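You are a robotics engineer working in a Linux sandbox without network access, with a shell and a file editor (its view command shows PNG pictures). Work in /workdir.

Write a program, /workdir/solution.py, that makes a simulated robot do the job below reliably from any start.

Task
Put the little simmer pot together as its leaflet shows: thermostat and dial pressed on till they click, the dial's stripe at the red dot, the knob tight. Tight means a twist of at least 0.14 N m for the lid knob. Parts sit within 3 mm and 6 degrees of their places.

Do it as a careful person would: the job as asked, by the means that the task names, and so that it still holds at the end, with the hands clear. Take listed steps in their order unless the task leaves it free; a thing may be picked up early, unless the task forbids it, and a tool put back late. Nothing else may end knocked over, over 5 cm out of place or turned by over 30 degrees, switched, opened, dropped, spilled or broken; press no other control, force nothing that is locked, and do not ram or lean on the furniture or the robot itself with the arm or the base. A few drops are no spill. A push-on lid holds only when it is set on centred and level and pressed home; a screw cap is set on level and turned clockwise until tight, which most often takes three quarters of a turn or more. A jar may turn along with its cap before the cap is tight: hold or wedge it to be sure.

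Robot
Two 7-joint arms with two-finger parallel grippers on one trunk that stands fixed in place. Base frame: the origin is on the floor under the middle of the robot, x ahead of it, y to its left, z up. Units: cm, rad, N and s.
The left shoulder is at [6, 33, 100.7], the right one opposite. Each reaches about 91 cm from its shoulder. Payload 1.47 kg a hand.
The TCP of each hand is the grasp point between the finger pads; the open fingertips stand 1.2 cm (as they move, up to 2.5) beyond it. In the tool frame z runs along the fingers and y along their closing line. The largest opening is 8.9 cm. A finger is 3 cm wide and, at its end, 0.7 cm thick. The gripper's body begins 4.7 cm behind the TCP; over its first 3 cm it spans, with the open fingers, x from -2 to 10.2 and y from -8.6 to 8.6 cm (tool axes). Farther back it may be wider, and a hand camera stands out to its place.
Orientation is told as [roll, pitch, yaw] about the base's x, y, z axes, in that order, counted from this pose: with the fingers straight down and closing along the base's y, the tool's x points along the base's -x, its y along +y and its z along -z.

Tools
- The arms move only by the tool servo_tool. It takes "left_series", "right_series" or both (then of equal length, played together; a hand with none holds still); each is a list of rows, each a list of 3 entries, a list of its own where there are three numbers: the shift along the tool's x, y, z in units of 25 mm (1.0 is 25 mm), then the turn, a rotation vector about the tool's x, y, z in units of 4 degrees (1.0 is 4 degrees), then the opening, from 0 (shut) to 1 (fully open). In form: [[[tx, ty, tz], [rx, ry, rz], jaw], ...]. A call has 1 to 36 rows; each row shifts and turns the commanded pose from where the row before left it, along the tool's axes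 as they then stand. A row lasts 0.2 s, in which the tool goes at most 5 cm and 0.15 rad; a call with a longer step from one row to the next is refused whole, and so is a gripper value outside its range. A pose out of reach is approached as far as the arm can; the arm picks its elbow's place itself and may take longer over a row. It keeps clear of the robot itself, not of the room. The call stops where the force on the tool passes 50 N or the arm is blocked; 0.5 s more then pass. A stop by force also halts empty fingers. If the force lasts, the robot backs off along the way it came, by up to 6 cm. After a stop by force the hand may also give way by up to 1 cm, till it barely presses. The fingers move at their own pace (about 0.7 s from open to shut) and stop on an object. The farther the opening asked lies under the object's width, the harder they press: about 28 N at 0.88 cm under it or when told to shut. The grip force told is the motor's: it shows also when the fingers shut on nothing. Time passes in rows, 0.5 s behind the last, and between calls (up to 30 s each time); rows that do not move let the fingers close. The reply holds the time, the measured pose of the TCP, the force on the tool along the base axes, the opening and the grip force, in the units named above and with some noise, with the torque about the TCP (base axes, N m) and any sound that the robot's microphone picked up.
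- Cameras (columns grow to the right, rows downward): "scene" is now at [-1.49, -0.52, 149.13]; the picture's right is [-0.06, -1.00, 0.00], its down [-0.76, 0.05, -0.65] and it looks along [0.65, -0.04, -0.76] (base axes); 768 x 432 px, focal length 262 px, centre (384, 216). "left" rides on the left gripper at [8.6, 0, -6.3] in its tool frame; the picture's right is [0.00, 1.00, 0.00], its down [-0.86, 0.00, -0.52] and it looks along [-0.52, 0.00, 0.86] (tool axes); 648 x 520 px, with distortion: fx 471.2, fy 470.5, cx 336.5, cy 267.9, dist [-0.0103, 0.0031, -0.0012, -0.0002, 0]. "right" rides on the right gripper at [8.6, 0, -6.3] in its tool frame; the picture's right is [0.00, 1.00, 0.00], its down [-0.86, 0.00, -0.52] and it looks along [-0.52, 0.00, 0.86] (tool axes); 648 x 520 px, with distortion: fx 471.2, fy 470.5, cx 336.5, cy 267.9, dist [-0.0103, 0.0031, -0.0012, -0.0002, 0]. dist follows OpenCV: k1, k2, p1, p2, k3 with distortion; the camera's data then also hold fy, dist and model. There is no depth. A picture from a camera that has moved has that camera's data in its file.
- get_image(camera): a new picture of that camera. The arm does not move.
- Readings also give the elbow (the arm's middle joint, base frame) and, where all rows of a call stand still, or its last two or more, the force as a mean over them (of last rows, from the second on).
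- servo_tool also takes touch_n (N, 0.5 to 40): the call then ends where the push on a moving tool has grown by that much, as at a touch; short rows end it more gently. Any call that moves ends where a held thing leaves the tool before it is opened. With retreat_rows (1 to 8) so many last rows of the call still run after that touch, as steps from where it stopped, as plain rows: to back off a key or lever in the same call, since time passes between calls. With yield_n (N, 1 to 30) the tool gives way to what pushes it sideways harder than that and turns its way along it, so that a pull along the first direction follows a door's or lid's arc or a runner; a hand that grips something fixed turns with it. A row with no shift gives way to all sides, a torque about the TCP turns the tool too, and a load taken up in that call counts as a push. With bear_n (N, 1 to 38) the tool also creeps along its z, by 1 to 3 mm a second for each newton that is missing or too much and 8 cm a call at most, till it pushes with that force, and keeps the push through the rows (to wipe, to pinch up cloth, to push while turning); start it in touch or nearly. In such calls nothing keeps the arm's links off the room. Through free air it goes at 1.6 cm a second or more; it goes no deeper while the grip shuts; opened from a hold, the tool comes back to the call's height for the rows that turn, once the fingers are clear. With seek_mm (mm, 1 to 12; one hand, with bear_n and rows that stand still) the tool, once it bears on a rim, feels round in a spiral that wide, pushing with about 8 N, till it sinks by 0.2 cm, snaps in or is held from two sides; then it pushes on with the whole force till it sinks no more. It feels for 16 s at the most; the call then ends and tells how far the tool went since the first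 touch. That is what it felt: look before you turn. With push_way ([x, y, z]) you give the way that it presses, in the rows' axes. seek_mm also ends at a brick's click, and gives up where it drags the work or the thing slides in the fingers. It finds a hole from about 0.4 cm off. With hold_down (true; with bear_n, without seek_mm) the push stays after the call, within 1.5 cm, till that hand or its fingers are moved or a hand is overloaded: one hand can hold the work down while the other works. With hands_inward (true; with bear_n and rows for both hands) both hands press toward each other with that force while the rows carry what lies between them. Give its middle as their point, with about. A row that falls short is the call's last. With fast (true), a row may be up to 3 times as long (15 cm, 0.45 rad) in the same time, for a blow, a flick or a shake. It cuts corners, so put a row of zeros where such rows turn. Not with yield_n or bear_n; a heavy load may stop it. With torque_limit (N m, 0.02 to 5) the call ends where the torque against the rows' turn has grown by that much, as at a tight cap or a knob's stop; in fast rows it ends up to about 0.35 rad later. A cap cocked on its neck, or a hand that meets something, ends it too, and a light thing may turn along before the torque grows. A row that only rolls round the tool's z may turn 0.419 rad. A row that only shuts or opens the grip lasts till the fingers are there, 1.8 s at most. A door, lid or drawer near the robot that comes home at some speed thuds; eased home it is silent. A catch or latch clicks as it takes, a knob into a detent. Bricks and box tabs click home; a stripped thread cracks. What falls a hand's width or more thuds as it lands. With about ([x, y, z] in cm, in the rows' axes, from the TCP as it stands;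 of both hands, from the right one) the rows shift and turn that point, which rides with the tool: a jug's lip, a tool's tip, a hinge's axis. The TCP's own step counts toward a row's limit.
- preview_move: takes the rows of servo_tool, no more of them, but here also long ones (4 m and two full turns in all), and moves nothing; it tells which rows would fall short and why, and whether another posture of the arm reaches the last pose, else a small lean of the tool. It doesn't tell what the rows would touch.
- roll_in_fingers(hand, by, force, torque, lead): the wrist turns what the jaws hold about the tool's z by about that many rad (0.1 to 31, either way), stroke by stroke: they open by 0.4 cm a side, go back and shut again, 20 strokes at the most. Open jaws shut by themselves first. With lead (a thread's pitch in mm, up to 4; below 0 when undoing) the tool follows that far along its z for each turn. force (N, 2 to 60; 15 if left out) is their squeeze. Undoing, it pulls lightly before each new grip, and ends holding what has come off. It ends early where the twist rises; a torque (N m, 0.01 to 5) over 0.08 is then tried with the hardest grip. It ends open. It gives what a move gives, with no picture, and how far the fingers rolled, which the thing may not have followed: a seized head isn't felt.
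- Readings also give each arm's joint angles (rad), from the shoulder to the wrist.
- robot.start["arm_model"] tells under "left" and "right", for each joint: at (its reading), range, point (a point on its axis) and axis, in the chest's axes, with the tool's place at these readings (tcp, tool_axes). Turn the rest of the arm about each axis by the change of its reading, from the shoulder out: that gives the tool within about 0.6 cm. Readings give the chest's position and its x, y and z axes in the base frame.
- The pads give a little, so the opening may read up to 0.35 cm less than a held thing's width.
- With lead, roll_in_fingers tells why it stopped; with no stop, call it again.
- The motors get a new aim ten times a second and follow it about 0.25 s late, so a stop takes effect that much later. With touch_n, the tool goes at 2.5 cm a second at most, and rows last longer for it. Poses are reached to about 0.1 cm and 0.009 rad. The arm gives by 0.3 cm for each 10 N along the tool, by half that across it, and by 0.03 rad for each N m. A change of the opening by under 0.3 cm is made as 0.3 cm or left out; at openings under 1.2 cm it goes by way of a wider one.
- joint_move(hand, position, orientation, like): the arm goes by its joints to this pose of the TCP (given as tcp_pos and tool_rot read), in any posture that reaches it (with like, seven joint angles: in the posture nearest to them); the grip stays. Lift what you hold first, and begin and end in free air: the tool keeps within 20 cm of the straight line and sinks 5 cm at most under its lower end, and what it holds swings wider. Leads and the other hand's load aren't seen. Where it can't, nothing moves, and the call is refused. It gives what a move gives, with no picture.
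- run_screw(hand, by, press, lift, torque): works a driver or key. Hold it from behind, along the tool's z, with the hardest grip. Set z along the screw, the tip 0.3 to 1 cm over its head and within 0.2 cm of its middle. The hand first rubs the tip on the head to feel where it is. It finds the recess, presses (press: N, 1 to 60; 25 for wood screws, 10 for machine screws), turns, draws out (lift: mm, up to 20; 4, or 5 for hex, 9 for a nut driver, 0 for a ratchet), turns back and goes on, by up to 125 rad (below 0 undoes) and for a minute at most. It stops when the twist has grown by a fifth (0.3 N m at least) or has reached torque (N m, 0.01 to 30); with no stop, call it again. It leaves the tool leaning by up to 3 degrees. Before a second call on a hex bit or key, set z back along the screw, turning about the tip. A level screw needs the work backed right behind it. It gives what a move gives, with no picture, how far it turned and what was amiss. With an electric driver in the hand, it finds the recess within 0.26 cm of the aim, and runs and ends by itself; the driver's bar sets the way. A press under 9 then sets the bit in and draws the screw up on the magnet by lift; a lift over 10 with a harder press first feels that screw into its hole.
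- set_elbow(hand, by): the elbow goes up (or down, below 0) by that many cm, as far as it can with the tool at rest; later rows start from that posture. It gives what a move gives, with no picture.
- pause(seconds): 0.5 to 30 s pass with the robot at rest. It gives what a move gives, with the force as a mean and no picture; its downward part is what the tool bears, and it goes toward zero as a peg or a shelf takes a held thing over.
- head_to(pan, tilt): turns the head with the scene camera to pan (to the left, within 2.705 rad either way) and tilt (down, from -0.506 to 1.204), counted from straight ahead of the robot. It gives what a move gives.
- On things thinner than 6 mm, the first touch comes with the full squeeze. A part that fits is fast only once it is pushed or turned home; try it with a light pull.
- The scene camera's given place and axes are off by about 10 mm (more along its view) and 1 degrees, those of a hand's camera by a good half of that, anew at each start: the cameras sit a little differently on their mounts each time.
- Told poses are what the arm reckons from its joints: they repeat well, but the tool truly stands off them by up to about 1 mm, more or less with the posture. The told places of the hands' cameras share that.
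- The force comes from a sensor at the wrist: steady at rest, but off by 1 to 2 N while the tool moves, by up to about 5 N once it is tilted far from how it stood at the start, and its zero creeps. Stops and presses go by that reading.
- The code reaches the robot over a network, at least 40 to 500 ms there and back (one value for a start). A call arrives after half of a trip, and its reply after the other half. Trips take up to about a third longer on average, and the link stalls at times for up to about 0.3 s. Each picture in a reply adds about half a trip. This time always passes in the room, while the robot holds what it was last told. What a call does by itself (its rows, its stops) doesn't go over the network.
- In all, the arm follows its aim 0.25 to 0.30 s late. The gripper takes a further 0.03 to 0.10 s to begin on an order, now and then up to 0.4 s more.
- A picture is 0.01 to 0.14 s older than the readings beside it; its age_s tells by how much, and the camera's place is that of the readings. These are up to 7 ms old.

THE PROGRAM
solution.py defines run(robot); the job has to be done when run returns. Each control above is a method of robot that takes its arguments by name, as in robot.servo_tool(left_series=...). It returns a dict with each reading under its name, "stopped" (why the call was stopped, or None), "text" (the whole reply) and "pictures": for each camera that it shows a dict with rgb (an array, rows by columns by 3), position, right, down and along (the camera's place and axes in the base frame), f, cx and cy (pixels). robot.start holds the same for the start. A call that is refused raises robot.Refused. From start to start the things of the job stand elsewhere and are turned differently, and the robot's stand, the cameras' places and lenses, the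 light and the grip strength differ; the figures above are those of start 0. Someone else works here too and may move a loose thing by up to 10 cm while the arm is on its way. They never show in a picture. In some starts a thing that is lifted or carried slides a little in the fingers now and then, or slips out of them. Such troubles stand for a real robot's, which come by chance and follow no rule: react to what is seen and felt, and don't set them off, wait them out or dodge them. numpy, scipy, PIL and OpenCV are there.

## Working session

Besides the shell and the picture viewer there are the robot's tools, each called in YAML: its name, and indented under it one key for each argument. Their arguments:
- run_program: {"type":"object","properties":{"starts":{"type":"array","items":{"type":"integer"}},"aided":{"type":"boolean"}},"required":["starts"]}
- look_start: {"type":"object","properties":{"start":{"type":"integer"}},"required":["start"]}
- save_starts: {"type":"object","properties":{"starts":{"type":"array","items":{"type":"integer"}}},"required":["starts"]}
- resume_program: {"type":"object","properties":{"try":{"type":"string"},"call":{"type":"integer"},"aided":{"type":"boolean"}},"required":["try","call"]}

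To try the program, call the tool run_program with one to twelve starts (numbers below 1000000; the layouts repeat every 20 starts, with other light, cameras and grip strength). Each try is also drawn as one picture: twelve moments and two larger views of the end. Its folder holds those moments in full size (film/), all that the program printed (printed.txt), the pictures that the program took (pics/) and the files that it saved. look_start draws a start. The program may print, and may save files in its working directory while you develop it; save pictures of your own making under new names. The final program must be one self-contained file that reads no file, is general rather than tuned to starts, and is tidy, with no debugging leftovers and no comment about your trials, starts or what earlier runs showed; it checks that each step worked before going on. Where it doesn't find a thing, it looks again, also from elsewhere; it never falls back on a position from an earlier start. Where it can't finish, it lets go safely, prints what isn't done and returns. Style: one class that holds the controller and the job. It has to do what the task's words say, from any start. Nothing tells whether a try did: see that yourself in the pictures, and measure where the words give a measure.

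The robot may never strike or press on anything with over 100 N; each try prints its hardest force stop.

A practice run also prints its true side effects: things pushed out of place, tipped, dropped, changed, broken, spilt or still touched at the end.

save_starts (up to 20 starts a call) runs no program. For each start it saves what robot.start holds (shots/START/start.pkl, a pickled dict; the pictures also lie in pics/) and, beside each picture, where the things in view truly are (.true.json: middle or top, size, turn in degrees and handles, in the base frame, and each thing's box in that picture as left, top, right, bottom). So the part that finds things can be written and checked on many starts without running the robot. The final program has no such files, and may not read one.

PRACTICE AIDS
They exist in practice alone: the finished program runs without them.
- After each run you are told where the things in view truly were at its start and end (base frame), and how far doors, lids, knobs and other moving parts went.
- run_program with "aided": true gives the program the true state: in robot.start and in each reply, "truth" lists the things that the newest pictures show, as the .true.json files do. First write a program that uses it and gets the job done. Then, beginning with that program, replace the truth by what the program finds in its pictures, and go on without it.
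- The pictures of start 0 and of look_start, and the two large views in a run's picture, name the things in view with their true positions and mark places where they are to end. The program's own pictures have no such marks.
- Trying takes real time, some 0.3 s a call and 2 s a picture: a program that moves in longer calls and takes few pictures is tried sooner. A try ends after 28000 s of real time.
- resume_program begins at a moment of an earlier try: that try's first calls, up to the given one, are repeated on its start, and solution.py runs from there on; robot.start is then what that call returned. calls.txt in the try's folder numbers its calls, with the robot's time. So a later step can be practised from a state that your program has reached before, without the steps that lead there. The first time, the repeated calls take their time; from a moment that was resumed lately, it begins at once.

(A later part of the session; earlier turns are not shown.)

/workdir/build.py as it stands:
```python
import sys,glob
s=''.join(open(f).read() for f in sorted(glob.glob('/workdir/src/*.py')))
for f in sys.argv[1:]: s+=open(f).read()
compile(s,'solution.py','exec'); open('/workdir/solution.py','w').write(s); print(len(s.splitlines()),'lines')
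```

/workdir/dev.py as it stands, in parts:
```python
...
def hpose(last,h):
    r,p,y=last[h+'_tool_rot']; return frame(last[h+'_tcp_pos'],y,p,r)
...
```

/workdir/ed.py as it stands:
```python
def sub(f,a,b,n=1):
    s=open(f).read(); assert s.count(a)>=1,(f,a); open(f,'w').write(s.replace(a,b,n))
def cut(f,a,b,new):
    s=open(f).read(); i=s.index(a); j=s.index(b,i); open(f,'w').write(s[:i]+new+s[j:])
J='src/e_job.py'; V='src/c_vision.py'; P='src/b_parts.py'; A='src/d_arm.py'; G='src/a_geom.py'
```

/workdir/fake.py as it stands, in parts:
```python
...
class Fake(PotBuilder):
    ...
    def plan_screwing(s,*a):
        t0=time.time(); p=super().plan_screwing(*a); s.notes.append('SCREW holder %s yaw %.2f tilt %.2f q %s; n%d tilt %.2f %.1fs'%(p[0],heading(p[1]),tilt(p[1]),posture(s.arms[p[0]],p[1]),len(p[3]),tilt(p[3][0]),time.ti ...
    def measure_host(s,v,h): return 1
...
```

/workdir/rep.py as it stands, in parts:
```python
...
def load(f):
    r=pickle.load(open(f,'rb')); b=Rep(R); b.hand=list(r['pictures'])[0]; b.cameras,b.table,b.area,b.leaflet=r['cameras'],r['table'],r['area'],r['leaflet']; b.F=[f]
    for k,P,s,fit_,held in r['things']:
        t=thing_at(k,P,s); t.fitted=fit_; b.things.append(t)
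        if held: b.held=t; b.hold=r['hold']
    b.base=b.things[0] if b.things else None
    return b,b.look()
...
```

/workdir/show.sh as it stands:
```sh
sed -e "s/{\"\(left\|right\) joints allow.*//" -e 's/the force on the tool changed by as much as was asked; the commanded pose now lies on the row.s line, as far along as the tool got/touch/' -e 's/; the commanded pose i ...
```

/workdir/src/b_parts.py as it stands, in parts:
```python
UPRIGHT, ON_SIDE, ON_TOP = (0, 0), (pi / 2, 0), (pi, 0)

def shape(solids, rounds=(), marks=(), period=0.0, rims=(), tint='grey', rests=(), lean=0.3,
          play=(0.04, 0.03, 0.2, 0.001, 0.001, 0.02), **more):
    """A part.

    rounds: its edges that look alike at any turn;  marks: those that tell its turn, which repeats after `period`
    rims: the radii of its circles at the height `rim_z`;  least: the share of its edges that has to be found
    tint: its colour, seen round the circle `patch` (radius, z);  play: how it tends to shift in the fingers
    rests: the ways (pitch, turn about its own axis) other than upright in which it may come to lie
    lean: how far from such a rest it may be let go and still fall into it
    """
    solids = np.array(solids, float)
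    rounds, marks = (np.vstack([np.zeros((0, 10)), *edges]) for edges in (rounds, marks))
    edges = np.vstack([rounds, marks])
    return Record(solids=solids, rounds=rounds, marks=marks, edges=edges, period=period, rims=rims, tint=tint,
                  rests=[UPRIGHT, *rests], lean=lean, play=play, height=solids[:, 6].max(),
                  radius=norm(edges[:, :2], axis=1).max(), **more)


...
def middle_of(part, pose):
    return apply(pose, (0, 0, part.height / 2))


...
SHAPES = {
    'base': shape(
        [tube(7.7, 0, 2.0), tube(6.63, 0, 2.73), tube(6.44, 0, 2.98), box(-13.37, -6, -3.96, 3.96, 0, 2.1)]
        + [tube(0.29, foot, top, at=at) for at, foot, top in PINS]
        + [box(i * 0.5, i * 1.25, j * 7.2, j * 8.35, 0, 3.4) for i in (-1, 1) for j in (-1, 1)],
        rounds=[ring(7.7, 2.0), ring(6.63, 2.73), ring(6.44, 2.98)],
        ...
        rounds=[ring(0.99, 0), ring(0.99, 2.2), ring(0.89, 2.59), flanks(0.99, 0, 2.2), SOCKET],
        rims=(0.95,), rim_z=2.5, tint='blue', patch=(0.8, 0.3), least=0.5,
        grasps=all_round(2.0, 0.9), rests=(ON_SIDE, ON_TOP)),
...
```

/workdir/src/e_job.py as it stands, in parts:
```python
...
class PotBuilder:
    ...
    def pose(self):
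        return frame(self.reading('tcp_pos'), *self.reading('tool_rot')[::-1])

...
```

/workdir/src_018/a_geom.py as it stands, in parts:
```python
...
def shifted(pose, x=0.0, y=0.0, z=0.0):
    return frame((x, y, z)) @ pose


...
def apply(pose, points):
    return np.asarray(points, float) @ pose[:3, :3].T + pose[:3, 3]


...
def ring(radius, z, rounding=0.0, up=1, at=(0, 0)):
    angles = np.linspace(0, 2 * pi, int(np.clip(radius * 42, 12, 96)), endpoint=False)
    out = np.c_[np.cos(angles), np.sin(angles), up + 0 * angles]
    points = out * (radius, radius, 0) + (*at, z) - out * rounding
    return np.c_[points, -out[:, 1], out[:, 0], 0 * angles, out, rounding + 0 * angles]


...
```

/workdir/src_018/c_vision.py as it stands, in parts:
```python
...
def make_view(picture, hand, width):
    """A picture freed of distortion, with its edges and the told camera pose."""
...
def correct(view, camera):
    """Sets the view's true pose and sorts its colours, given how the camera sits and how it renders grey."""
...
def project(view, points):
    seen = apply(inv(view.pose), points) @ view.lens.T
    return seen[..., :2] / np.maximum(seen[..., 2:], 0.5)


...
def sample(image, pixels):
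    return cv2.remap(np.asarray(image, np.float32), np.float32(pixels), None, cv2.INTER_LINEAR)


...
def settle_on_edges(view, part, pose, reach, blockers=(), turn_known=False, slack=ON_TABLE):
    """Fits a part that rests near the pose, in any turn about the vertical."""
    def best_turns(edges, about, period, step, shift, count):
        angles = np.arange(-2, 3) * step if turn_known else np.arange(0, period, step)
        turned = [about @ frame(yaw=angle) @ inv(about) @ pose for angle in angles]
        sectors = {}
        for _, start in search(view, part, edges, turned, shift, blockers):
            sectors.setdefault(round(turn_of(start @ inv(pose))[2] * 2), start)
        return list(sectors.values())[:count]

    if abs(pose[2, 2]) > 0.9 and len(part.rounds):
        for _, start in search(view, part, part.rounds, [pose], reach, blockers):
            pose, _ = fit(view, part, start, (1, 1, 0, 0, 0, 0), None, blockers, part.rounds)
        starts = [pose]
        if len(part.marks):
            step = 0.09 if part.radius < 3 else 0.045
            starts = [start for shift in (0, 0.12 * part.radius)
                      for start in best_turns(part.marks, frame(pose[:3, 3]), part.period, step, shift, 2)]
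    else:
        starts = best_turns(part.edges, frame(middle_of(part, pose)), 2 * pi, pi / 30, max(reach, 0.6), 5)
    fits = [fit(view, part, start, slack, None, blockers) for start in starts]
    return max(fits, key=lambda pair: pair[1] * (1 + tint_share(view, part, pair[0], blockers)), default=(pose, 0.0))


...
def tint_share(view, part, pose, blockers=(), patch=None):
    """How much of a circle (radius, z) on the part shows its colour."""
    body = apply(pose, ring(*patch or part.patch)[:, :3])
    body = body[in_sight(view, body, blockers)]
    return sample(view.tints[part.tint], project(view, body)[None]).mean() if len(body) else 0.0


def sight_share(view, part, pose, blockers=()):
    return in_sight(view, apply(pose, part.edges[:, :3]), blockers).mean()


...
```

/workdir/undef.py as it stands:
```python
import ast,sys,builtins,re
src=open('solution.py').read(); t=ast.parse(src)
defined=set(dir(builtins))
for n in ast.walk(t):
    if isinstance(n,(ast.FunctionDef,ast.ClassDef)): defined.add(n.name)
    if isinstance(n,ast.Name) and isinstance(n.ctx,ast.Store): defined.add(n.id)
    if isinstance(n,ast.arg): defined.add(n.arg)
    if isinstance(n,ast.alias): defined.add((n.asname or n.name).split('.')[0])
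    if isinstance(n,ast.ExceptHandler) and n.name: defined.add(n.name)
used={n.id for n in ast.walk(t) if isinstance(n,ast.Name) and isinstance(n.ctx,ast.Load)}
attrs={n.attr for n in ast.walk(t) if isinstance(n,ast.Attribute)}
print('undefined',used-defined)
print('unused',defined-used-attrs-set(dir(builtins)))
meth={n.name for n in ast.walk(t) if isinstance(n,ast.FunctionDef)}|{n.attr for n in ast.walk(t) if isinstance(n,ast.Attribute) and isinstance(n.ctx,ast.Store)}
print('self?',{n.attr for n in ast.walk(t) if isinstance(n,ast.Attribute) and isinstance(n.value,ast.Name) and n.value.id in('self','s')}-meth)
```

```bash
cd /workdir && cat > /tmp/e2.py <<'E'
from ed import *
sub(V,"max(reach, 0.6), 5)","max(reach, 0.6), 9)")
sub(V,"""    return max(fits, key=lambda pair: pair[1] * (1 + tint_share(view, part, pair[0], blockers)), default=(pose, 0.0))
""","""    return max(fits, default=(pose, 0.0),
               key=lambda pair: pair[1] * (1 + tint_share(view, part, pair[0], blockers)) * gleam(view, part, pair[0]))
""")
sub(V,"def sight_share(",'''def gleam(view, part, pose):
    """A factor from 1 to 2 that tells how much brighter than the table the part's steel cap shines, if it has one."""
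    if not part.cap:
        return 1.0
    points = apply(pose, ring(*part.cap)[:, :3])
    points = points[(points - points.mean(0)) @ (view.pose[:3, 3] - pose[:3, 3]) > 0]
    light = view.rgb[..., 1]
    return np.clip(sample(light, project(view, points)[None]).max() / np.median(light[view.tints['wood']]), 1, 2)


def sight_share(''')
sub(P,"tint='grey', rests=(), lean=0.3,","tint='grey', cap=(), rests=(), lean=0.3,")
sub(P,"rests=[UPRIGHT, *rests], lean=lean,","cap=cap, rests=[UPRIGHT, *rests], lean=lean,")
sub(P,"tint='blue', patch=(0.8, 0.3),","tint='blue', patch=(0.8, 0.3), cap=(0.89, 2.4),")
sub(P,"(radius, z);  play: how it tends to shift in the fingers","(radius, z);  cap: a circle on its steel cap\n    play: how it tends to shift in the fingers")
E
PYTHONPATH=. python3 /tmp/e2.py && cat > t21.py <<'E'
from dev import *
S=pickle.load(open('therm.pkl','rb')); part=SHAPES['thermostat']; rng=np.random.default_rng(0); n=0; E=[]
for f,P,dist,cam,bl in [s for s in S if s[2]<26]*2+[s for s in S if s[2]>=26][::3]:
    r=pickle.load(open(f,'rb')); h,p=list(r['pictures'].items())[0]; H=hpose(r['last'],h); v=correct(make_view(p,H,r['last'][h+'_width']),cam)
    t0=time.time(); G,s=settle_on_edges(v,part,shifted(P,*rng.normal(0,.3,2)),1.0,bl); d=middle_of(part,G)-middle_of(part,P); a=np.degrees(np.arccos(min(G[:3,2]@P[:3,2],1))); n+=1
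    if dist<26: E.append((d@P[:3,2],d@P[:3,1],a))
    if a>6 or norm(d)>0.3: print(f[5:24],'%2.0f'%dist,d,'%.0f'%a,'s %.2f'%s,'gleam %.2f'%gleam(v,part,G),'%.2fs'%(time.time()-t0))
print(n,np.mean(E,0),np.std(E,0),abs(np.array(E)).max(0))
E
python3 t21.py
```

```text
018_start41/im001_r 47 [-0.31  0.12  0.  ] 2 s 0.72 gleam 2.00 0.24s
018_start41/im008_l 29 [-0.26 -0.22  0.  ] 0 s 0.77 gleam 2.00 0.24s
018_start51/im021_l 31 [-0.1  -0.13  0.  ] 162 s 0.53 gleam 1.31 0.24s
018_start64/im013_l 43 [ 0.37 -0.41  0.  ] 6 s 0.57 gleam 2.00 0.25s
018_start64/im115_l 40 [ 0.62 -0.22  0.  ] 2 s 0.54 gleam 2.00 0.22s
018_start64/im172_l 40 [ 0.66 -0.25  0.  ] 1 s 0.53 gleam 2.00 0.26s
018_start67/im001_r 49 [ 0.09 -0.02  0.  ] 8 s 0.65 gleam 2.00 0.25s
018_start69/im012_l 51 [0.36 0.03 0.  ] 0 s 0.81 gleam 2.00 0.24s
018_start74/im001_r 50 [-0.1  -0.31  0.  ] 1 s 0.61 gleam 2.00 0.24s
101 [-0.04  0.02  0.6 ] [0.09 0.07 0.43] [0.22 0.2  1.43]
```

```bash
cd /workdir && sleep 560; cat /tmp/f1.txt /tmp/f2.txt | sed 's/SCREW holder/SCR/; s/ q \[[^]]*\]//; s/0\./\./g' | cut -c1-420
```

```text
0 60s dial:r.00 c2.1 | via | shiel:l.45 c6.5 | therm:l.00>.00 c.9 | therm:l.30>.97 c5.0 | therm:l.00 c3.0 | space:l.00 c4.0 | space:l.00 c2.8 | space:l.00 c3.4 | plate:l.00 c1.8 | shell:l.00 c1.5 | handl:r.00 c2.3 | handl:r.15 c5.7 | crock:r.00 c1.7 | lid:r.15 c2.9 | knob:r.15 c2.5 | SCR left yaw -.00 tilt 1.10; n12 tilt .00 8.9s | servo-out
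1 38s lookr5(6,.1) | dial:r.00 c2.5 | via | shiel:l.00 c3.3 | therm:r.70>.57 c5.8 | therm:r.00 c3.6 | space:r.45 c4.9 | space:l.00 c3.1 | space:l.00 c4.0 | plate:l.00 c1.8 | shell:l.00 c1.5 | handl:r.00 c2.4 | handl:r.30 c2.7 | via | handl:l.15 c3.1 | crock:r.00 c2.0 | lid:r.30 c3.5 | knob:r.30 c3.4 | SCR right yaw 1.05 tilt 1.10; n9 tilt .15 4.9s
2 48s lookr5(6,.1) | dial:r.00 c2.3 | via | shiel:l.00 c2.9 | via | therm:r.45>.82 c4.9 | therm:r.00 c2.3 | space:r.00 c2.9 | space:r.00 c2.9 | via | space:l.00 c2.7 | plate:l.00 c1.5 | shell:l.00 c1.4 | handl:r.00 c1.8 | handl:r.00 c3.3 | crock:r.00 c1.5 | lid:r.30 c3.3 | knob:r.15 c2.3 | SCR left yaw -.00 tilt 1.10; n12 tilt .00 8.0s | via | via | via
3 58s dial:r.00 c2.6 | via | shiel:l.00 c2.8 | therm:l.00>.00 c2.2 | therm:r.45>.82 c4.5 | therm:r.00 c3.0 | space:r.00 c2.8 | space:r.00 c2.7 | space:l.00 c3.1 | plate:l.00 c2.2 | shell:l.00 c1.3 | handl:r.00 c1.7 | handl:r.45 c5.3 | crock:r.00 c1.3 | lid:r.00 c1.6 | knob:r.00 c2.0 | SCR right yaw 1.31 tilt 1.10; n12 tilt .00 11.3s
4 73s dial:r.00 c2.7 | shiel:l.00 c2.9 | therm:l.30>.30 c2.9 | therm:l.45>.82 c5.6 | therm:l.00 c2.5 | space:l.00 c2.9 | space:l.00 c2.8 | space:l.15 c4.1 | plate:l.00 c1.8 | shell:l.00 c1.3 | via | handl:r.00 c1.5 | handl:r.00 c2.9 | crock:r.00 c1.5 | lid:r.00 c1.7 | knob:r.15 c2.1 | SCR right yaw -.00 tilt 1.10; n12 tilt .00 1.3s | via
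5 74s lookr4(6,.1) | lookr5(11,.3) | via | via | dial:r.00 c2.3 | via | shiel:l.00 c2.8 | therm:l.00>.00 c1.0 | servo-out | therm:l.30>.97 c5.1 | therm:l.00 c2.3 | space:l.00 c2.7 | space:l.00 c2.9 | space:l.30 c4.2 | plate:l.00 c1.6 | shell:l.00 c1.3 | handl:l.00 c1.5 | handl:l.30 c3.9 | crock:l.00 c1.8 | lid:r.15 c2.7 | via | knob:r.15 c2.8 | SCR left yaw -1.31 tilt 1.10; n12 tilt .00 11.0s | via | via | via
6 61s lookr5(6,.2) | dial:r.00 c2.8 | shiel:l.00 c3.1 | therm:l.15>1.12 c5.1 | therm:l.00 c3.0 | space:l.45 c4.8 | space:l.00 c2.9 | space:l.00 c3.7 | plate:l.00 c1.7 | shell:l.00 c1.6 | handl:r.00 c2.0 | handl:r.00 c1.7 | handl:l.00 c3.5 | crock:r.00 c1.6 | lid:r.15 c3.2 | knob:r.15 c2.9 | SCR left yaw -1.05 tilt 1.10; n11 tilt .15 7.7s
7 52s lookr5(6,.2) | dial:r.00 c2.3 | via | shiel:l.00 c2.8 | therm:l.45>.82 c4.3 | therm:l.00 c2.4 | space:l.00 c2.8 | space:l.00 c3.0 | space:l.00 c3.5 | plate:l.00 c1.7 | shell:l.00 c1.3 | handl:l.00 c1.8 | handl:l.00 c1.4 | crock:r.00 c1.5 | lid:r.15 c2.3 | knob:r.00 c1.4 | SCR left yaw -.00 tilt 1.10; n12 tilt .00 1.7s
8 32s dial:r.00 c2.9 | shiel:l.00 c3.0 | therm:l.00 c2.4 | space:l.00 c3.6 | space:l.00 c3.0 | space:l.15 c4.3 | plate:l.00 c1.8 | shell:l.00 c1.5 | handl:r.00 c1.6 | handl:r.30 c4.8 | crock:r.00 c1.5 | lid:r.15 c2.7 | knob:r.00 c1.8 | SCR right yaw 1.05 tilt 1.10; n12 tilt .00 8.7s
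9 52s lookr5(6,.1) | via | dial:r.15 c2.9 | via | shiel:l.00 c3.0 | therm:l.45>.82 c4.5 | therm:l.00 c2.6 | space:l.00 c3.1 | space:l.00 c2.8 | space:l.00 c3.1 | plate:l.00 c1.8 | shell:l.00 c1.4 | handl:r.00 c2.0 | handl:r.15 c3.7 | crock:r.00 c1.6 | lid:r.30 c3.4 | knob:r.15 c2.6 | SCR left yaw -.00 tilt 1.10; n12 tilt .00 8.8s | via | via | via
10 58s dial:r.30 c3.8 | shiel:l.00 c2.8 | therm:l.45>.82 c4.7 | therm:r.00 c2.1 | space:l.00 c2.8 | space:l.00 c3.0 | space:l.15 c4.2 | plate:l.00 c1.9 | shell:l.00 c1.5 | handl:l.00 c1.6 | handl:r.00 c1.3 | crock:r.00 c1.4 | lid:r.00 c1.7 | knob:r.30 c3.6 | SCR right yaw -.00 tilt 1.10; n12 tilt .00 1.2s
```

```bash
cd /workdir && python3 build.py hook.py && python3 undef.py; ls runs/018_start41 | grep -v "^im"; ls runs/018_start41/film | head -20; df -h /workdir | tail -1; du -sh runs
```

```text
1775 lines
undefined set()
unused {'__getattr__', '__init__', '_', 'centre', 'click', 'extra', 'screw'}
self? set()
calls.txt
film
film.png
pics
printed.txt
solution.py
00_0s.png
01_86s.png
02_126s.png
03_212s.png
04_323s.png
05_443s.png
06_681s.png
07_842s.png
08_938s.png
09_994s.png
10_1048s.png
11_1084s.png
/dev/vda        252G  4.9G   77G   7% /
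3.5G	runs
```

run_program:
  starts: [100,101,102,103,104,105,106,107,108,109]

```text
start 100: the program ran to its end; ended at 1110 s after 545 calls; force stops 0; side effects: none; picture: runs/019_start100/film.png
truly, at the start (base frame, cm): simmer pot base middle [59.6, 0.2, 76.8], turned -93.0 degrees; gold heat shield middle [88.2, 38.2, 74.7], turned -159.0 degrees; ceramic spacer middle [45.1, 3.3, 74.9], turned 152.0 degrees; ceramic spacer middle [43.8, 8.4, 74.9], turned 92.0 degrees; ceramic spacer middle [46.6, 25.5, 74.9], turned -47.0 degrees; grey heating plate middle [57.1, 37.3, 75.0], turned 11.0 degrees; white pot shell middle [68.1, 19.8, 79.1], turned -11.0 degrees; black side handle middle [56.1, -17.4, 75.0], turned 48.0 degrees; black side handle middle [54.8, -29.9, 75.0], turned 34.0 degrees; little crock middle [69.0, -18.5, 78.0], turned -94.0 degrees; little glass lid middle [69.0, -39.7, 76.4], turned 32.0 degrees; blue thermostat middle [53.7, 16.9, 75.0], turned -5.0 degrees; lid knob middle [48.7, -14.2, 75.3], turned 21.0 degrees; orange dial middle [44.6, -19.5, 74.9], turned -8.0 degrees
truly, at the end (base frame, cm): simmer pot base middle [59.6, 0.2, 76.8], turned -92.0 degrees; white pot shell middle [62.5, 0.1, 81.3], turned -92.0 degrees; black side handle middle [62.2, -8.9, 84.9], turned -92.0 degrees; black side handle middle [62.8, 9.1, 84.9], turned 88.0 degrees; little crock middle [62.6, 0.1, 83.7], turned -85.0 degrees; little glass lid middle [62.5, 0.1, 89.4], turned 65.0 degrees; lid knob middle [62.5, 0.1, 92.1], turned 62.0 degrees; orange dial middle [52.8, 0.5, 77.1], turned -93.0 degrees

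start 101: the program ran to its end; ended at 746 s after 383 calls; force stops 0; side effects: none; picture: runs/019_start101/film.png
truly, at the start (base frame, cm): simmer pot base middle [63.2, 1.0, 76.8], turned -90.0 degrees; gold heat shield middle [75.1, 37.8, 74.7], turned -134.0 degrees; ceramic spacer middle [49.2, 14.5, 74.9], turned -141.0 degrees; ceramic spacer middle [46.8, 4.4, 74.9], turned 92.0 degrees; ceramic spacer middle [53.1, 24.6, 74.9], turned 71.0 degrees; grey heating plate middle [55.0, 34.1, 75.0], turned -95.0 degrees; white pot shell middle [68.3, 18.5, 79.1], turned -1.0 degrees; black side handle middle [51.5, -21.2, 75.0], turned 100.0 degrees; black side handle middle [52.9, -41.0, 75.0], turned 72.0 degrees; little crock middle [66.8, -17.7, 78.0], turned -167.0 degrees; little glass lid middle [70.8, -38.4, 76.4], turned 117.0 degrees; blue thermostat middle [56.0, 14.1, 75.0], turned -70.0 degrees; lid knob middle [56.3, -33.8, 75.3], turned -180.0 degrees; orange dial middle [45.3, -35.8, 74.9], turned 176.0 degrees
truly, at the end (base frame, cm): simmer pot base middle [63.3, 1.0, 76.8], turned -90.0 degrees; gold heat shield middle [66.2, 1.1, 77.7], turned 151.0 degrees; grey heating plate middle [66.2, 1.1, 80.0], turned -90.0 degrees; white pot shell middle [66.2, 1.0, 81.3], turned -90.0 degrees; black side handle middle [66.2, -8.0, 84.9], turned -90.0 degrees; black side handle middle [51.1, -25.8, 75.0], turned 91.0 degrees; little crock middle [66.8, -17.7, 78.0], turned -167.0 degrees; little glass lid middle [70.8, -38.4, 76.4], turned 117.0 degrees; blue thermostat middle [66.1, 1.0, 78.3], turned 140.0 degrees; lid knob middle [56.3, -33.8, 75.3], turned -180.0 degrees; orange dial middle [56.4, 1.0,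 77.1], turned -88.0 degrees

start 102: the program ran to its end; ended at 1045 s after 534 calls; force stops 0; side effects: none; picture: runs/019_start102/film.png
truly, at the start (base frame, cm): simmer pot base middle [52.6, 1.6, 76.8], turned -88.0 degrees; gold heat shield middle [68.4, 39.6, 74.7], turned 60.0 degrees; ceramic spacer middle [34.7, 0.5, 74.9], turned -168.0 degrees; ceramic spacer middle [40.2, 14.3, 74.9], turned -104.0 degrees; ceramic spacer middle [44.2, 13.0, 74.9], turned 97.0 degrees; grey heating plate middle [46.7, 36.6, 75.0], turned -157.0 degrees; white pot shell middle [58.5, 19.5, 79.1], turned 0.0 degrees; black side handle middle [51.2, -33.3, 75.0], turned 79.0 degrees; black side handle middle [40.1, -35.9, 75.0], turned 23.0 degrees; little crock middle [53.3, -19.4, 78.0], turned -83.0 degrees; little glass lid middle [62.9, -39.1, 76.4], turned -90.0 degrees; blue thermostat middle [38.0, 8.4, 75.0], turned -179.0 degrees; lid knob middle [38.2, -20.8, 75.3], turned -99.0 degrees; orange dial middle [38.7, -28.7, 74.9], turned 47.0 degrees
truly, at the end (base frame, cm): simmer pot base middle [52.2, 1.7, 76.8], turned -88.0 degrees; white pot shell middle [55.1, 1.8, 81.3], turned -88.0 degrees; black side handle middle [54.7, 10.8, 84.9], turned 92.0 degrees; black side handle middle [55.5, -7.2, 84.9], turned -88.0 degrees; little crock middle [55.0, 1.8, 83.7], turned -63.0 degrees; little glass lid middle [54.9, 1.9, 89.4], turned -85.0 degrees; lid knob middle [54.9, 1.9, 92.1], turned -95.0 degrees; orange dial middle [45.4, 1.4, 77.1], turned -85.0 degrees

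start 103: the program ran to its end; ended at 1218 s after 617 calls; force stops 0; side effects: none; picture: runs/019_start103/film.png
truly, at the start (base frame, cm): simmer pot base middle [43.5, -6.1, 76.8], turned -88.0 degrees; gold heat shield middle [57.5, 32.9, 74.7], turned -58.0 degrees; ceramic spacer middle [32.6, 12.5, 74.9], turned -39.0 degrees; ceramic spacer middle [41.9, 33.5, 74.9], turned -34.0 degrees; ceramic spacer middle [28.0, -6.4, 74.9], turned -34.0 degrees; grey heating plate middle [30.9, 33.5, 75.0], turned 25.0 degrees; white pot shell middle [48.6, 11.5, 79.1], turned 0.0 degrees; black side handle middle [27.3, -35.7, 75.0], turned 78.0 degrees; black side handle middle [38.4, -20.3, 75.0], turned -14.0 degrees; little crock middle [49.9, -24.3, 78.0], turned -91.0 degrees; little glass lid middle [42.5, -43.4, 76.4], turned -113.0 degrees; blue thermostat middle [36.9, 7.4, 75.0], turned 90.0 degrees; lid knob middle [30.6, -22.8, 75.3], turned 143.0 degrees; orange dial middle [30.8, -46.6, 74.9], turned -89.0 degrees; simmer pot leaflet middle [69.9, -0.3, 87.3], turned -88.0 degrees
truly, at the end (base frame, cm): simmer pot base middle [43.5, -6.2, 76.8], turned -89.0 degrees; white pot shell middle [46.3, -6.3, 81.3], turned -90.0 degrees; black side handle middle [46.3, 2.7, 84.9], turned 90.0 degrees; black side handle middle [46.4, -15.3, 84.9], turned -90.0 degrees; little crock middle [46.2, -6.4, 83.7], turned -82.0 degrees; little glass lid middle [46.1, -6.4, 89.4], turned -104.0 degrees; lid knob middle [46.1, -6.4, 92.1], turned 145.0 degrees; orange dial middle [36.6, -6.3, 77.1], turned -92.0 degrees

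start 104: the program ran to its end; ended at 1114 s after 561 calls; force stops 0; side effects: none; picture: runs/019_start104/film.png
truly, at the start (base frame, cm): simmer pot base middle [51.6, -0.2, 76.8], turned -92.0 degrees; gold heat shield middle [74.6, 26.7, 74.7], turned 153.0 degrees; ceramic spacer middle [33.6, 3.5, 74.9], turned 79.0 degrees; ceramic spacer middle [59.7, 46.1, 74.9], turned -102.0 degrees; ceramic spacer middle [30.0, -4.2, 74.9], turned 153.0 degrees; grey heating plate middle [37.5, 39.4, 75.0], turned -132.0 degrees; white pot shell middle [52.8, 18.5, 79.1], turned -1.0 degrees; black side handle middle [32.7, -12.2, 75.0], turned 33.0 degrees; black side handle middle [35.4, -33.3, 75.0], turned -19.0 degrees; little crock middle [47.7, -19.2, 78.0], turned -91.0 degrees; little glass lid middle [52.0, -37.3, 76.4], turned -98.0 degrees; blue thermostat middle [51.3, 29.2, 75.0], turned -139.0 degrees; lid knob middle [33.7, -19.6, 75.3], turned 99.0 degrees; orange dial middle [35.1, -40.0, 74.9], turned -141.0 degrees; simmer pot leaflet middle [75.1, -9.4, 87.3], turned -92.0 degrees
truly, at the end (base frame, cm): simmer pot base middle [51.7, -0.2, 76.8], turned -92.0 degrees; white pot shell middle [54.5, -0.2, 81.3], turned -92.0 degrees; black side handle middle [54.3, -9.2, 84.9], turned -92.0 degrees; black side handle middle [54.8, 8.8, 84.9], turned 88.0 degrees; little crock middle [54.5, -0.2, 83.7], turned -91.0 degrees; little glass lid middle [54.4, -0.3, 89.4], turned -86.0 degrees; lid knob middle [54.4, -0.3, 92.1], turned -46.0 degrees; orange dial middle [44.9, 0.0, 77.1], turned -91.0 degrees

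start 105: the program ran to its end; ended at 1067 s after 559 calls; force stops 0; side effects: none; picture: runs/019_start105/film.png
truly, at the start (base frame, cm): simmer pot base middle [42.7, 1.2, 76.8], turned -90.0 degrees; gold heat shield middle [56.4, 39.8, 74.7], turned -62.0 degrees; ceramic spacer middle [27.4, 25.2, 74.9], turned 51.0 degrees; ceramic spacer middle [35.5, 12.4, 74.9], turned -107.0 degrees; ceramic spacer middle [35.4, -13.9, 74.9], turned -36.0 degrees; grey heating plate middle [33.7, 37.2, 75.0], turned -65.0 degrees; white pot shell middle [51.4, 20.2, 79.1], turned -3.0 degrees; black side handle middle [26.1, -20.6, 75.0], turned 148.0 degrees; black side handle middle [27.4, -10.1, 75.0], turned -151.0 degrees; little crock middle [49.1, -18.9, 78.0], turned -110.0 degrees; little glass lid middle [49.5, -39.0, 76.4], turned 6.0 degrees; blue thermostat middle [29.9, 16.8, 75.0], turned 135.0 degrees; lid knob middle [29.0, -31.2, 75.3], turned 136.0 degrees; orange dial middle [36.1, -28.8, 74.9], turned 172.0 degrees; simmer pot leaflet middle [73.6, -7.7, 87.3], turned -85.0 degrees
truly, at the end (base frame, cm): simmer pot base middle [42.6, 1.2, 76.8], turned -90.0 degrees; white pot shell middle [45.5, 1.2, 81.3], turned -90.0 degrees; black side handle middle [45.5, -7.8, 84.9], turned -90.0 degrees; black side handle middle [45.5, 10.2, 84.9], turned 90.0 degrees; little crock middle [45.5, 1.2, 83.7], turned -115.0 degrees; little glass lid middle [45.4, 1.2, 89.4], turned 12.0 degrees; lid knob middle [45.4, 1.2, 92.1], turned 145.0 degrees; orange dial middle [35.7, 1.2, 77.1], turned -90.0 degrees

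start 106: the program ran to its end; ended at 1059 s after 530 calls; force stops 0; side effects: none; picture: runs/019_start106/film.png
truly, at the start (base frame, cm): simmer pot base middle [60.8, 0.0, 76.8], turned -85.0 degrees; gold heat shield middle [71.5, 38.3, 74.7], turned -77.0 degrees; ceramic spacer middle [47.4, 21.3, 74.9], turned -52.0 degrees; ceramic spacer middle [52.0, 21.2, 74.9], turned -33.0 degrees; ceramic spacer middle [56.8, 15.9, 74.9], turned 90.0 degrees; grey heating plate middle [50.6, 39.1, 75.0], turned -79.0 degrees; white pot shell middle [72.3, 20.3, 79.1], turned -4.0 degrees; black side handle middle [54.3, -17.5, 75.0], turned -94.0 degrees; black side handle middle [46.1, -14.3, 75.0], turned 96.0 degrees; little crock middle [66.5, -18.7, 78.0], turned -92.0 degrees; little glass lid middle [70.3, -35.9, 76.4], turned 83.0 degrees; blue thermostat middle [52.8, 12.2, 75.0], turned -97.0 degrees; lid knob middle [46.4, -30.6, 75.3], turned 159.0 degrees; orange dial middle [53.1, -36.6, 74.9], turned 62.0 degrees
truly, at the end (base frame, cm): simmer pot base middle [60.7, -0.1, 76.8], turned -83.0 degrees; white pot shell middle [63.5, 0.1, 81.3], turned -83.0 degrees; black side handle middle [64.7, -8.8, 84.9], turned -83.0 degrees; black side handle middle [62.4, 9.1, 84.9], turned 97.0 degrees; little crock middle [63.4, 0.1, 83.7], turned -95.0 degrees; little glass lid middle [63.3, 0.0, 89.4], turned 88.0 degrees; lid knob middle [63.3, 0.0, 92.1], turned 171.0 degrees; orange dial middle [53.9, -0.9, 77.1], turned -82.0 degrees

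start 107: the program ran to its end; ended at 956 s after 499 calls; force stops 0; side effects: none; picture: runs/019_start107/film.png
truly, at the start (base frame, cm): simmer pot base middle [48.8, 0.2, 76.8], turned -90.0 degrees; gold heat shield middle [55.1, 39.6, 74.7], turned -89.0 degrees; ceramic spacer middle [41.3, 22.9, 74.9], turned -10.0 degrees; ceramic spacer middle [38.4, 17.9, 74.9], turned 4.0 degrees; ceramic spacer middle [30.0, 15.8, 74.9], turned 14.0 degrees; grey heating plate middle [35.3, 37.0, 75.0], turned 152.0 degrees; white pot shell middle [55.1, 20.9, 79.1], turned -8.0 degrees; black side handle middle [32.0, -12.3, 75.0], turned -98.0 degrees; black side handle middle [32.6, 9.3, 75.0], turned 2.0 degrees; little crock middle [54.7, -18.6, 78.0], turned -81.0 degrees; little glass lid middle [51.2, -39.4, 76.4], turned -10.0 degrees; blue thermostat middle [38.9, 12.7, 75.0], turned 74.0 degrees; lid knob middle [38.0, -24.9, 75.3], turned -122.0 degrees; orange dial middle [40.1, -31.9, 74.9], turned 67.0 degrees; simmer pot leaflet middle [78.0, 2.6, 87.3], turned -95.0 degrees
truly, at the end (base frame, cm): simmer pot base middle [48.8, 0.2, 76.8], turned -91.0 degrees; white pot shell middle [51.6, 0.2, 81.3], turned -91.0 degrees; black side handle middle [51.4, -8.8, 84.9], turned -91.0 degrees; black side handle middle [51.8, 9.3, 84.9], turned 89.0 degrees; little crock middle [51.6, 0.3, 83.7], turned -75.0 degrees; little glass lid middle [51.6, 0.4, 89.4], turned -12.0 degrees; lid knob middle [51.6, 0.4, 92.1], turned -121.0 degrees; orange dial middle [41.9, 0.3, 77.1], turned -91.0 degrees

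start 108: the program ran to its end; ended at 1006 s after 612 calls; force stops 0; side effects: none; picture: runs/019_start108/film.png
truly, at the start (base frame, cm): simmer pot base middle [55.2, -3.4, 76.8], turned -87.0 degrees; gold heat shield middle [69.4, 35.7, 74.7], turned -100.0 degrees; ceramic spacer middle [52.0, 40.4, 74.9], turned -41.0 degrees; ceramic spacer middle [55.0, 28.2, 74.9], turned -126.0 degrees; ceramic spacer middle [45.3, 11.3, 74.9], turned 179.0 degrees; grey heating plate middle [41.1, 29.8, 75.0], turned -1.0 degrees; white pot shell middle [59.7, 15.0, 79.1], turned -3.0 degrees; black side handle middle [35.2, 5.0, 75.0], turned -85.0 degrees; black side handle middle [42.9, -47.6, 75.0], turned -134.0 degrees; little crock middle [52.9, -24.5, 78.0], turned -121.0 degrees; little glass lid middle [62.2, -47.4, 76.4], turned -146.0 degrees; blue thermostat middle [39.2, 9.9, 75.3], turned -71.0 degrees; lid knob middle [38.3, -33.7, 75.3], turned 101.0 degrees; orange dial middle [49.3, -37.8, 74.9], turned -94.0 degrees
truly, at the end (base frame, cm): simmer pot base middle [55.3, -3.4, 76.8], turned -87.0 degrees; gold heat shield middle [58.2, -3.3, 77.7], turned -86.0 degrees; grey heating plate middle [58.2, -3.3, 80.0], turned 33.0 degrees; white pot shell middle [58.1, -3.1, 81.3], turned -86.0 degrees; black side handle middle [57.5, 5.9, 84.9], turned 94.0 degrees; black side handle middle [58.7, -12.1, 84.9], turned -86.0 degrees; little crock middle [50.9, -22.9, 79.4], turned -108.0 degrees; little glass lid middle [62.2, -47.4, 76.4], turned -146.0 degrees; blue thermostat middle [58.1, -3.2, 78.3], turned -85.0 degrees; lid knob middle [38.3, -33.7, 75.3], turned 101.0 degrees; orange dial middle [48.4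, -3.8, 77.1], turned -88.0 degrees

start 109: the program ran to its end; ended at 1031 s after 548 calls; force stops 0; side effects: none; picture: runs/019_start109/film.png
truly, at the start (base frame, cm): simmer pot base middle [56.2, 1.8, 76.8], turned -88.0 degrees; gold heat shield middle [73.2, 36.3, 74.7], turned 59.0 degrees; ceramic spacer middle [35.2, 24.4, 74.9], turned 11.0 degrees; ceramic spacer middle [35.0, 4.3, 74.9], turned -108.0 degrees; ceramic spacer middle [41.8, 8.0, 74.9], turned -170.0 degrees; grey heating plate middle [40.6, 40.6, 75.0], turned -37.0 degrees; white pot shell middle [58.5, 19.5, 79.1], turned 0.0 degrees; black side handle middle [54.3, -32.9, 75.0], turned -162.0 degrees; black side handle middle [38.7, -17.7, 75.0], turned -125.0 degrees; little crock middle [56.0, -18.5, 78.0], turned -89.0 degrees; little glass lid middle [68.9, -37.3, 76.4], turned 172.0 degrees; blue thermostat middle [38.4, 17.7, 75.0], turned -34.0 degrees; lid knob middle [43.6, -33.7, 75.3], turned 25.0 degrees; orange dial middle [36.6, -29.3, 74.9], turned -11.0 degrees
truly, at the end (base frame, cm): simmer pot base middle [56.2, 1.8, 76.8], turned -87.0 degrees; white pot shell middle [59.1, 1.9, 81.3], turned -87.0 degrees; black side handle middle [59.5, -7.1, 84.9], turned -87.0 degrees; black side handle middle [58.7, 11.0, 84.9], turned 93.0 degrees; little crock middle [59.2, 1.9, 83.7], turned -86.0 degrees; little glass lid middle [59.1, 2.0, 89.4], turned -152.0 degrees; lid knob middle [59.1, 2.0, 92.1], turned 19.0 degrees; orange dial middle [49.4, 1.5, 77.1], turned -87.0 degrees
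```

```bash
cd /workdir; sh show.sh runs/019_start101 200 | tail -32; echo ======; sh show.sh runs/019_start108 200 | tail -62
```

```text
312 plan handle None .1s
312 plan handle right cost 2.3 at [52.44 -40.9 ] s0.79 yaw -1.89>-1.57 tilt .15>0.15 1.3s
314 plan handle right cost 2.3 at [52.98 -41.02] s0.79 yaw -1.90>-1.57 tilt .15>0.15 1.2s
322 im 55 hold handle .65 w 4.21 [.16 .07 -.04 -.05 .03 -.36] 
326 lowered handle touch rel base [-14.87 -27.03 -.02 -.03 .02 90.19] F [.4 . .5] w 4.21
329 plan handle right cost 5.7 at [51.11 -25.92] s0.79 yaw -1.57>-1.59 tilt .45>0.45 .4s
the handle does not lie as it was seen
333 plan handle right cost 4.4 at [51.05 -26.19] s0.82 yaw -1.57>-2.09 tilt .60>0.67 13.3s
the handle does not lie as it was seen
337 plan handle right cost 6.2 at [51.13 -25.8 ] s0.76 yaw -1.57>-1.61 tilt .45>0.45 .4s
the handle does not lie as it was seen
341 plan handle right cost 4.5 at [51.05 -26.24] s0.80 yaw -1.57>-2.09 tilt .45>0.82 11.9s
the handle does not lie as it was seen
345 plan handle right cost 6.3 at [51.13 -25.77] s0.79 yaw -1.57>-1.64 tilt .45>0.45 .4s
the handle does not lie as it was seen
349 plan handle right cost 4.5 at [51.05 -26.21] s0.81 yaw -1.57>-2.09 tilt .45>0.82 12.5s
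the handle does not lie as it was seen
353 plan handle right cost 6.1 at [51.15 -25.78] s0.81 yaw -1.57>-1.63 tilt .45>0.45 .4s
355 plan handle right cost 6.3 at [51.13 -25.78] s0.76 yaw -1.57>-1.63 tilt .45>0.45 .7s
363 im 69 hold handle .79 w 4.21 [.05 .06 .05 .13 -.01 -.27] 
368 im 70 hold handle .77 w 4.21 [.06 .01 -.1 .36 . -.72] 
368 im 70 host shell .0 [. . . . . -.] 
the shell is not seen where it stood
372 lowered handle touch rel base [-13.64 -27.11 .24 -.04 -.04 93.04] F [.5 . .8] w 4.21
377 plan handle right cost 6.4 at [51.13 -25.78] s0.76 yaw -1.57>-1.63 tilt .45>0.45 .4s
the handle does not lie as it was seen
Not done: place the handle place the crock place the lid place the knob screw the knob centre the lid



END []
 
======
180 plan spacer left cost 4.3 at [51.92 40.46] s0.72 yaw 1.58>1.10 tilt .15>0.15 1.4s
188 im 35 hold spacer .62 w 1.6 [-.01 .01 -. .01 -. .03] 
193 im 36 hold spacer .59 w 1.6 [-.03 .06 .03 .11 .01 .18] 
193 im 36 host base .79 [.04 .06 -.02 . . -.13] 
197 lowered spacer touch rel base [-1.77 -3.12 3.15 -.07 -.01 -29.7 ] F [. -.1 .8] w 1.6
202 im 37 host base .83 [. -.03 . . . .18] 
202 im 37 inspect spacer OK .88 [.04 .03 . ] [.02 .1 .1 ] 
202 plan plate left cost 1.8 at [41.12 29.82] s0.69 yaw 1.03>1.63 tilt .00>0.00 .8s
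204 plan plate left cost 1.8 at [41.02 29.79] s0.75 yaw 1.03>1.63 tilt .00>0.00 .8s
212 im 39 hold plate .76 w .44 [.1 .14 -.04 .02 .09 -.6 ] 
217 im 40 hold plate .71 w .44 [-.05 -.02 -.05 .96 -.05 -.11] 
217 im 40 host base .82 [-.01 -.03 -. . . . ] 
221 lowered plate touch rel base [.07 -.07 4.84 -.14 -.03 119.73] F [-.5 . -1.5] w .44
226 im 41 host base .79 [.01 .04 .01 . . -.07] 
226 im 41 inspect plate OK .81 [-.08 -.03 -.04] [.01 .12 .01] 
226 plan shell left cost 1.5 at [59.7 14.91] s0.77 yaw 2.04>0.58 tilt .00>0.00 .6s
228 plan shell left cost 1.5 at [59.69 14.95] s0.70 yaw 2.04>0.58 tilt .00>0.00 .5s
236 im 43 hold shell .62 w .44 [.07 .2 -.06 -.03 -.14 -.81] 
241 im 44 hold shell .77 w .44 [-.02 -.01 -.06 .46 .21 -.06] 
241 im 44 host base .86 [-.04 -.04 -.04 . . -.14] 
245 lowered shell touch rel base [-.04 .06 2.14 .02 -.06 89.96] F [-.1 -.1 -1.6] w .44
250 im 45 host base .91 [.04 -. .04 . . .2 ] 
250 im 45 inspect shell OK .66 [-.04 .01 -.07] [.04 .16 .42] 
250 plan handle left cost 1.9 at [35.1 4.99] s0.72 yaw 1.65>-1.51 tilt .00>0.00 1.0s
252 plan handle left cost 1.8 at [35.12 4.96] s0.78 yaw 1.65>-1.51 tilt .00>0.00 .8s
258 im 47 hold handle .80 w 4.2 [.06 .07 -.02 -.02 .02 -.09] 
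263 im 48 hold handle .76 w 4.2 [.04 -.07 -.06 -.02 .03 .38] 
263 im 48 host shell .68 [.13 .01 .01 . . -.17] 
267 lowered handle free rel base [-.07 9.04 9.74 -.02 .09 90.45] F [-.6 . 3.2] w 4.2
272 im 49 host shell .61 [.03 -.01 -.04 . . .03] 
272 im 49 inspect handle OK .81 [.01 .01 .06] [-.57 4.19 .53] 
272 plan handle right cost 4.2 at [42.89 -47.81] s0.75 yaw -2.33>-1.51 tilt .15>0.15 .2s
275 plan handle right cost 3.4 at [42.81 -47.65] s0.85 yaw -2.34>-1.51 tilt .15>0.15 .2s
283 im 51 hold handle .62 w 4.2 [.07 -.07 -.05 .31 -.05 1.95] 
288 im 52 hold handle .70 w 4.2 [.05 -.11 -.19 -.01 .05 -.21] 
288 im 52 host shell .49 [-.15 .07 -.02 . . .86] 
292 lowered handle touch rel base [.14 -9.13 11.22 .12 -.12 -88.97] F [.1 -.5 .1] w 4.2
293 rub .05 dz .00 [.12 -9.07 11.22] F [1.3 -2.4 2.1]
294 rub .05 dz .02 [.01 -9.07 11.24] F [.1 -3. 2.4]
295 rub .1 dz .07 [.09 -9. 11.31] F [.2 -1.8 2.4]
296 rub .1 dz -.35 [.11 -9.09 10.96] F [. -1.9 .5]
297 lowered handle touch rel base [.13 -9.1 9.65 -.05 -.12 -88.7 ] F [-.2 -1.2 . ] w 4.2
302 im 53 host shell .67 [.06 -.08 .01 . . .09] 
302 im 53 inspect handle OK .76 [. -.01 -.02] [.16 2.74 -.35] 
302 plan crock right cost 1.6 at [52.85 -24.63] s0.90 yaw -1.49>-1.49 tilt .00>0.00 .9s
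304 plan crock right cost 1.6 at [52.98 -24.59] s0.77 yaw -1.67>-1.49 tilt .00>0.00 .8s
312 im 55 hold crock .65 w 2.08 [-.51 -.13 -.01 -.03 .03 -3.85] 
314 servo_tool STOP stopped in row 7 right hand: the held thing left the tool [46.41 -23.96 95.43 .46 -.02 -95.63] F [.1 . -.5] w .0 HEARD None
stopped in row 7 right hand: the held thing left the tool
no crock was found
no crock was found
no crock was found
no crock was found
no crock was found
no crock was found
no crock was found
Not done: place the crock place the lid place the knob screw the knob centre the lid



END []
 
```

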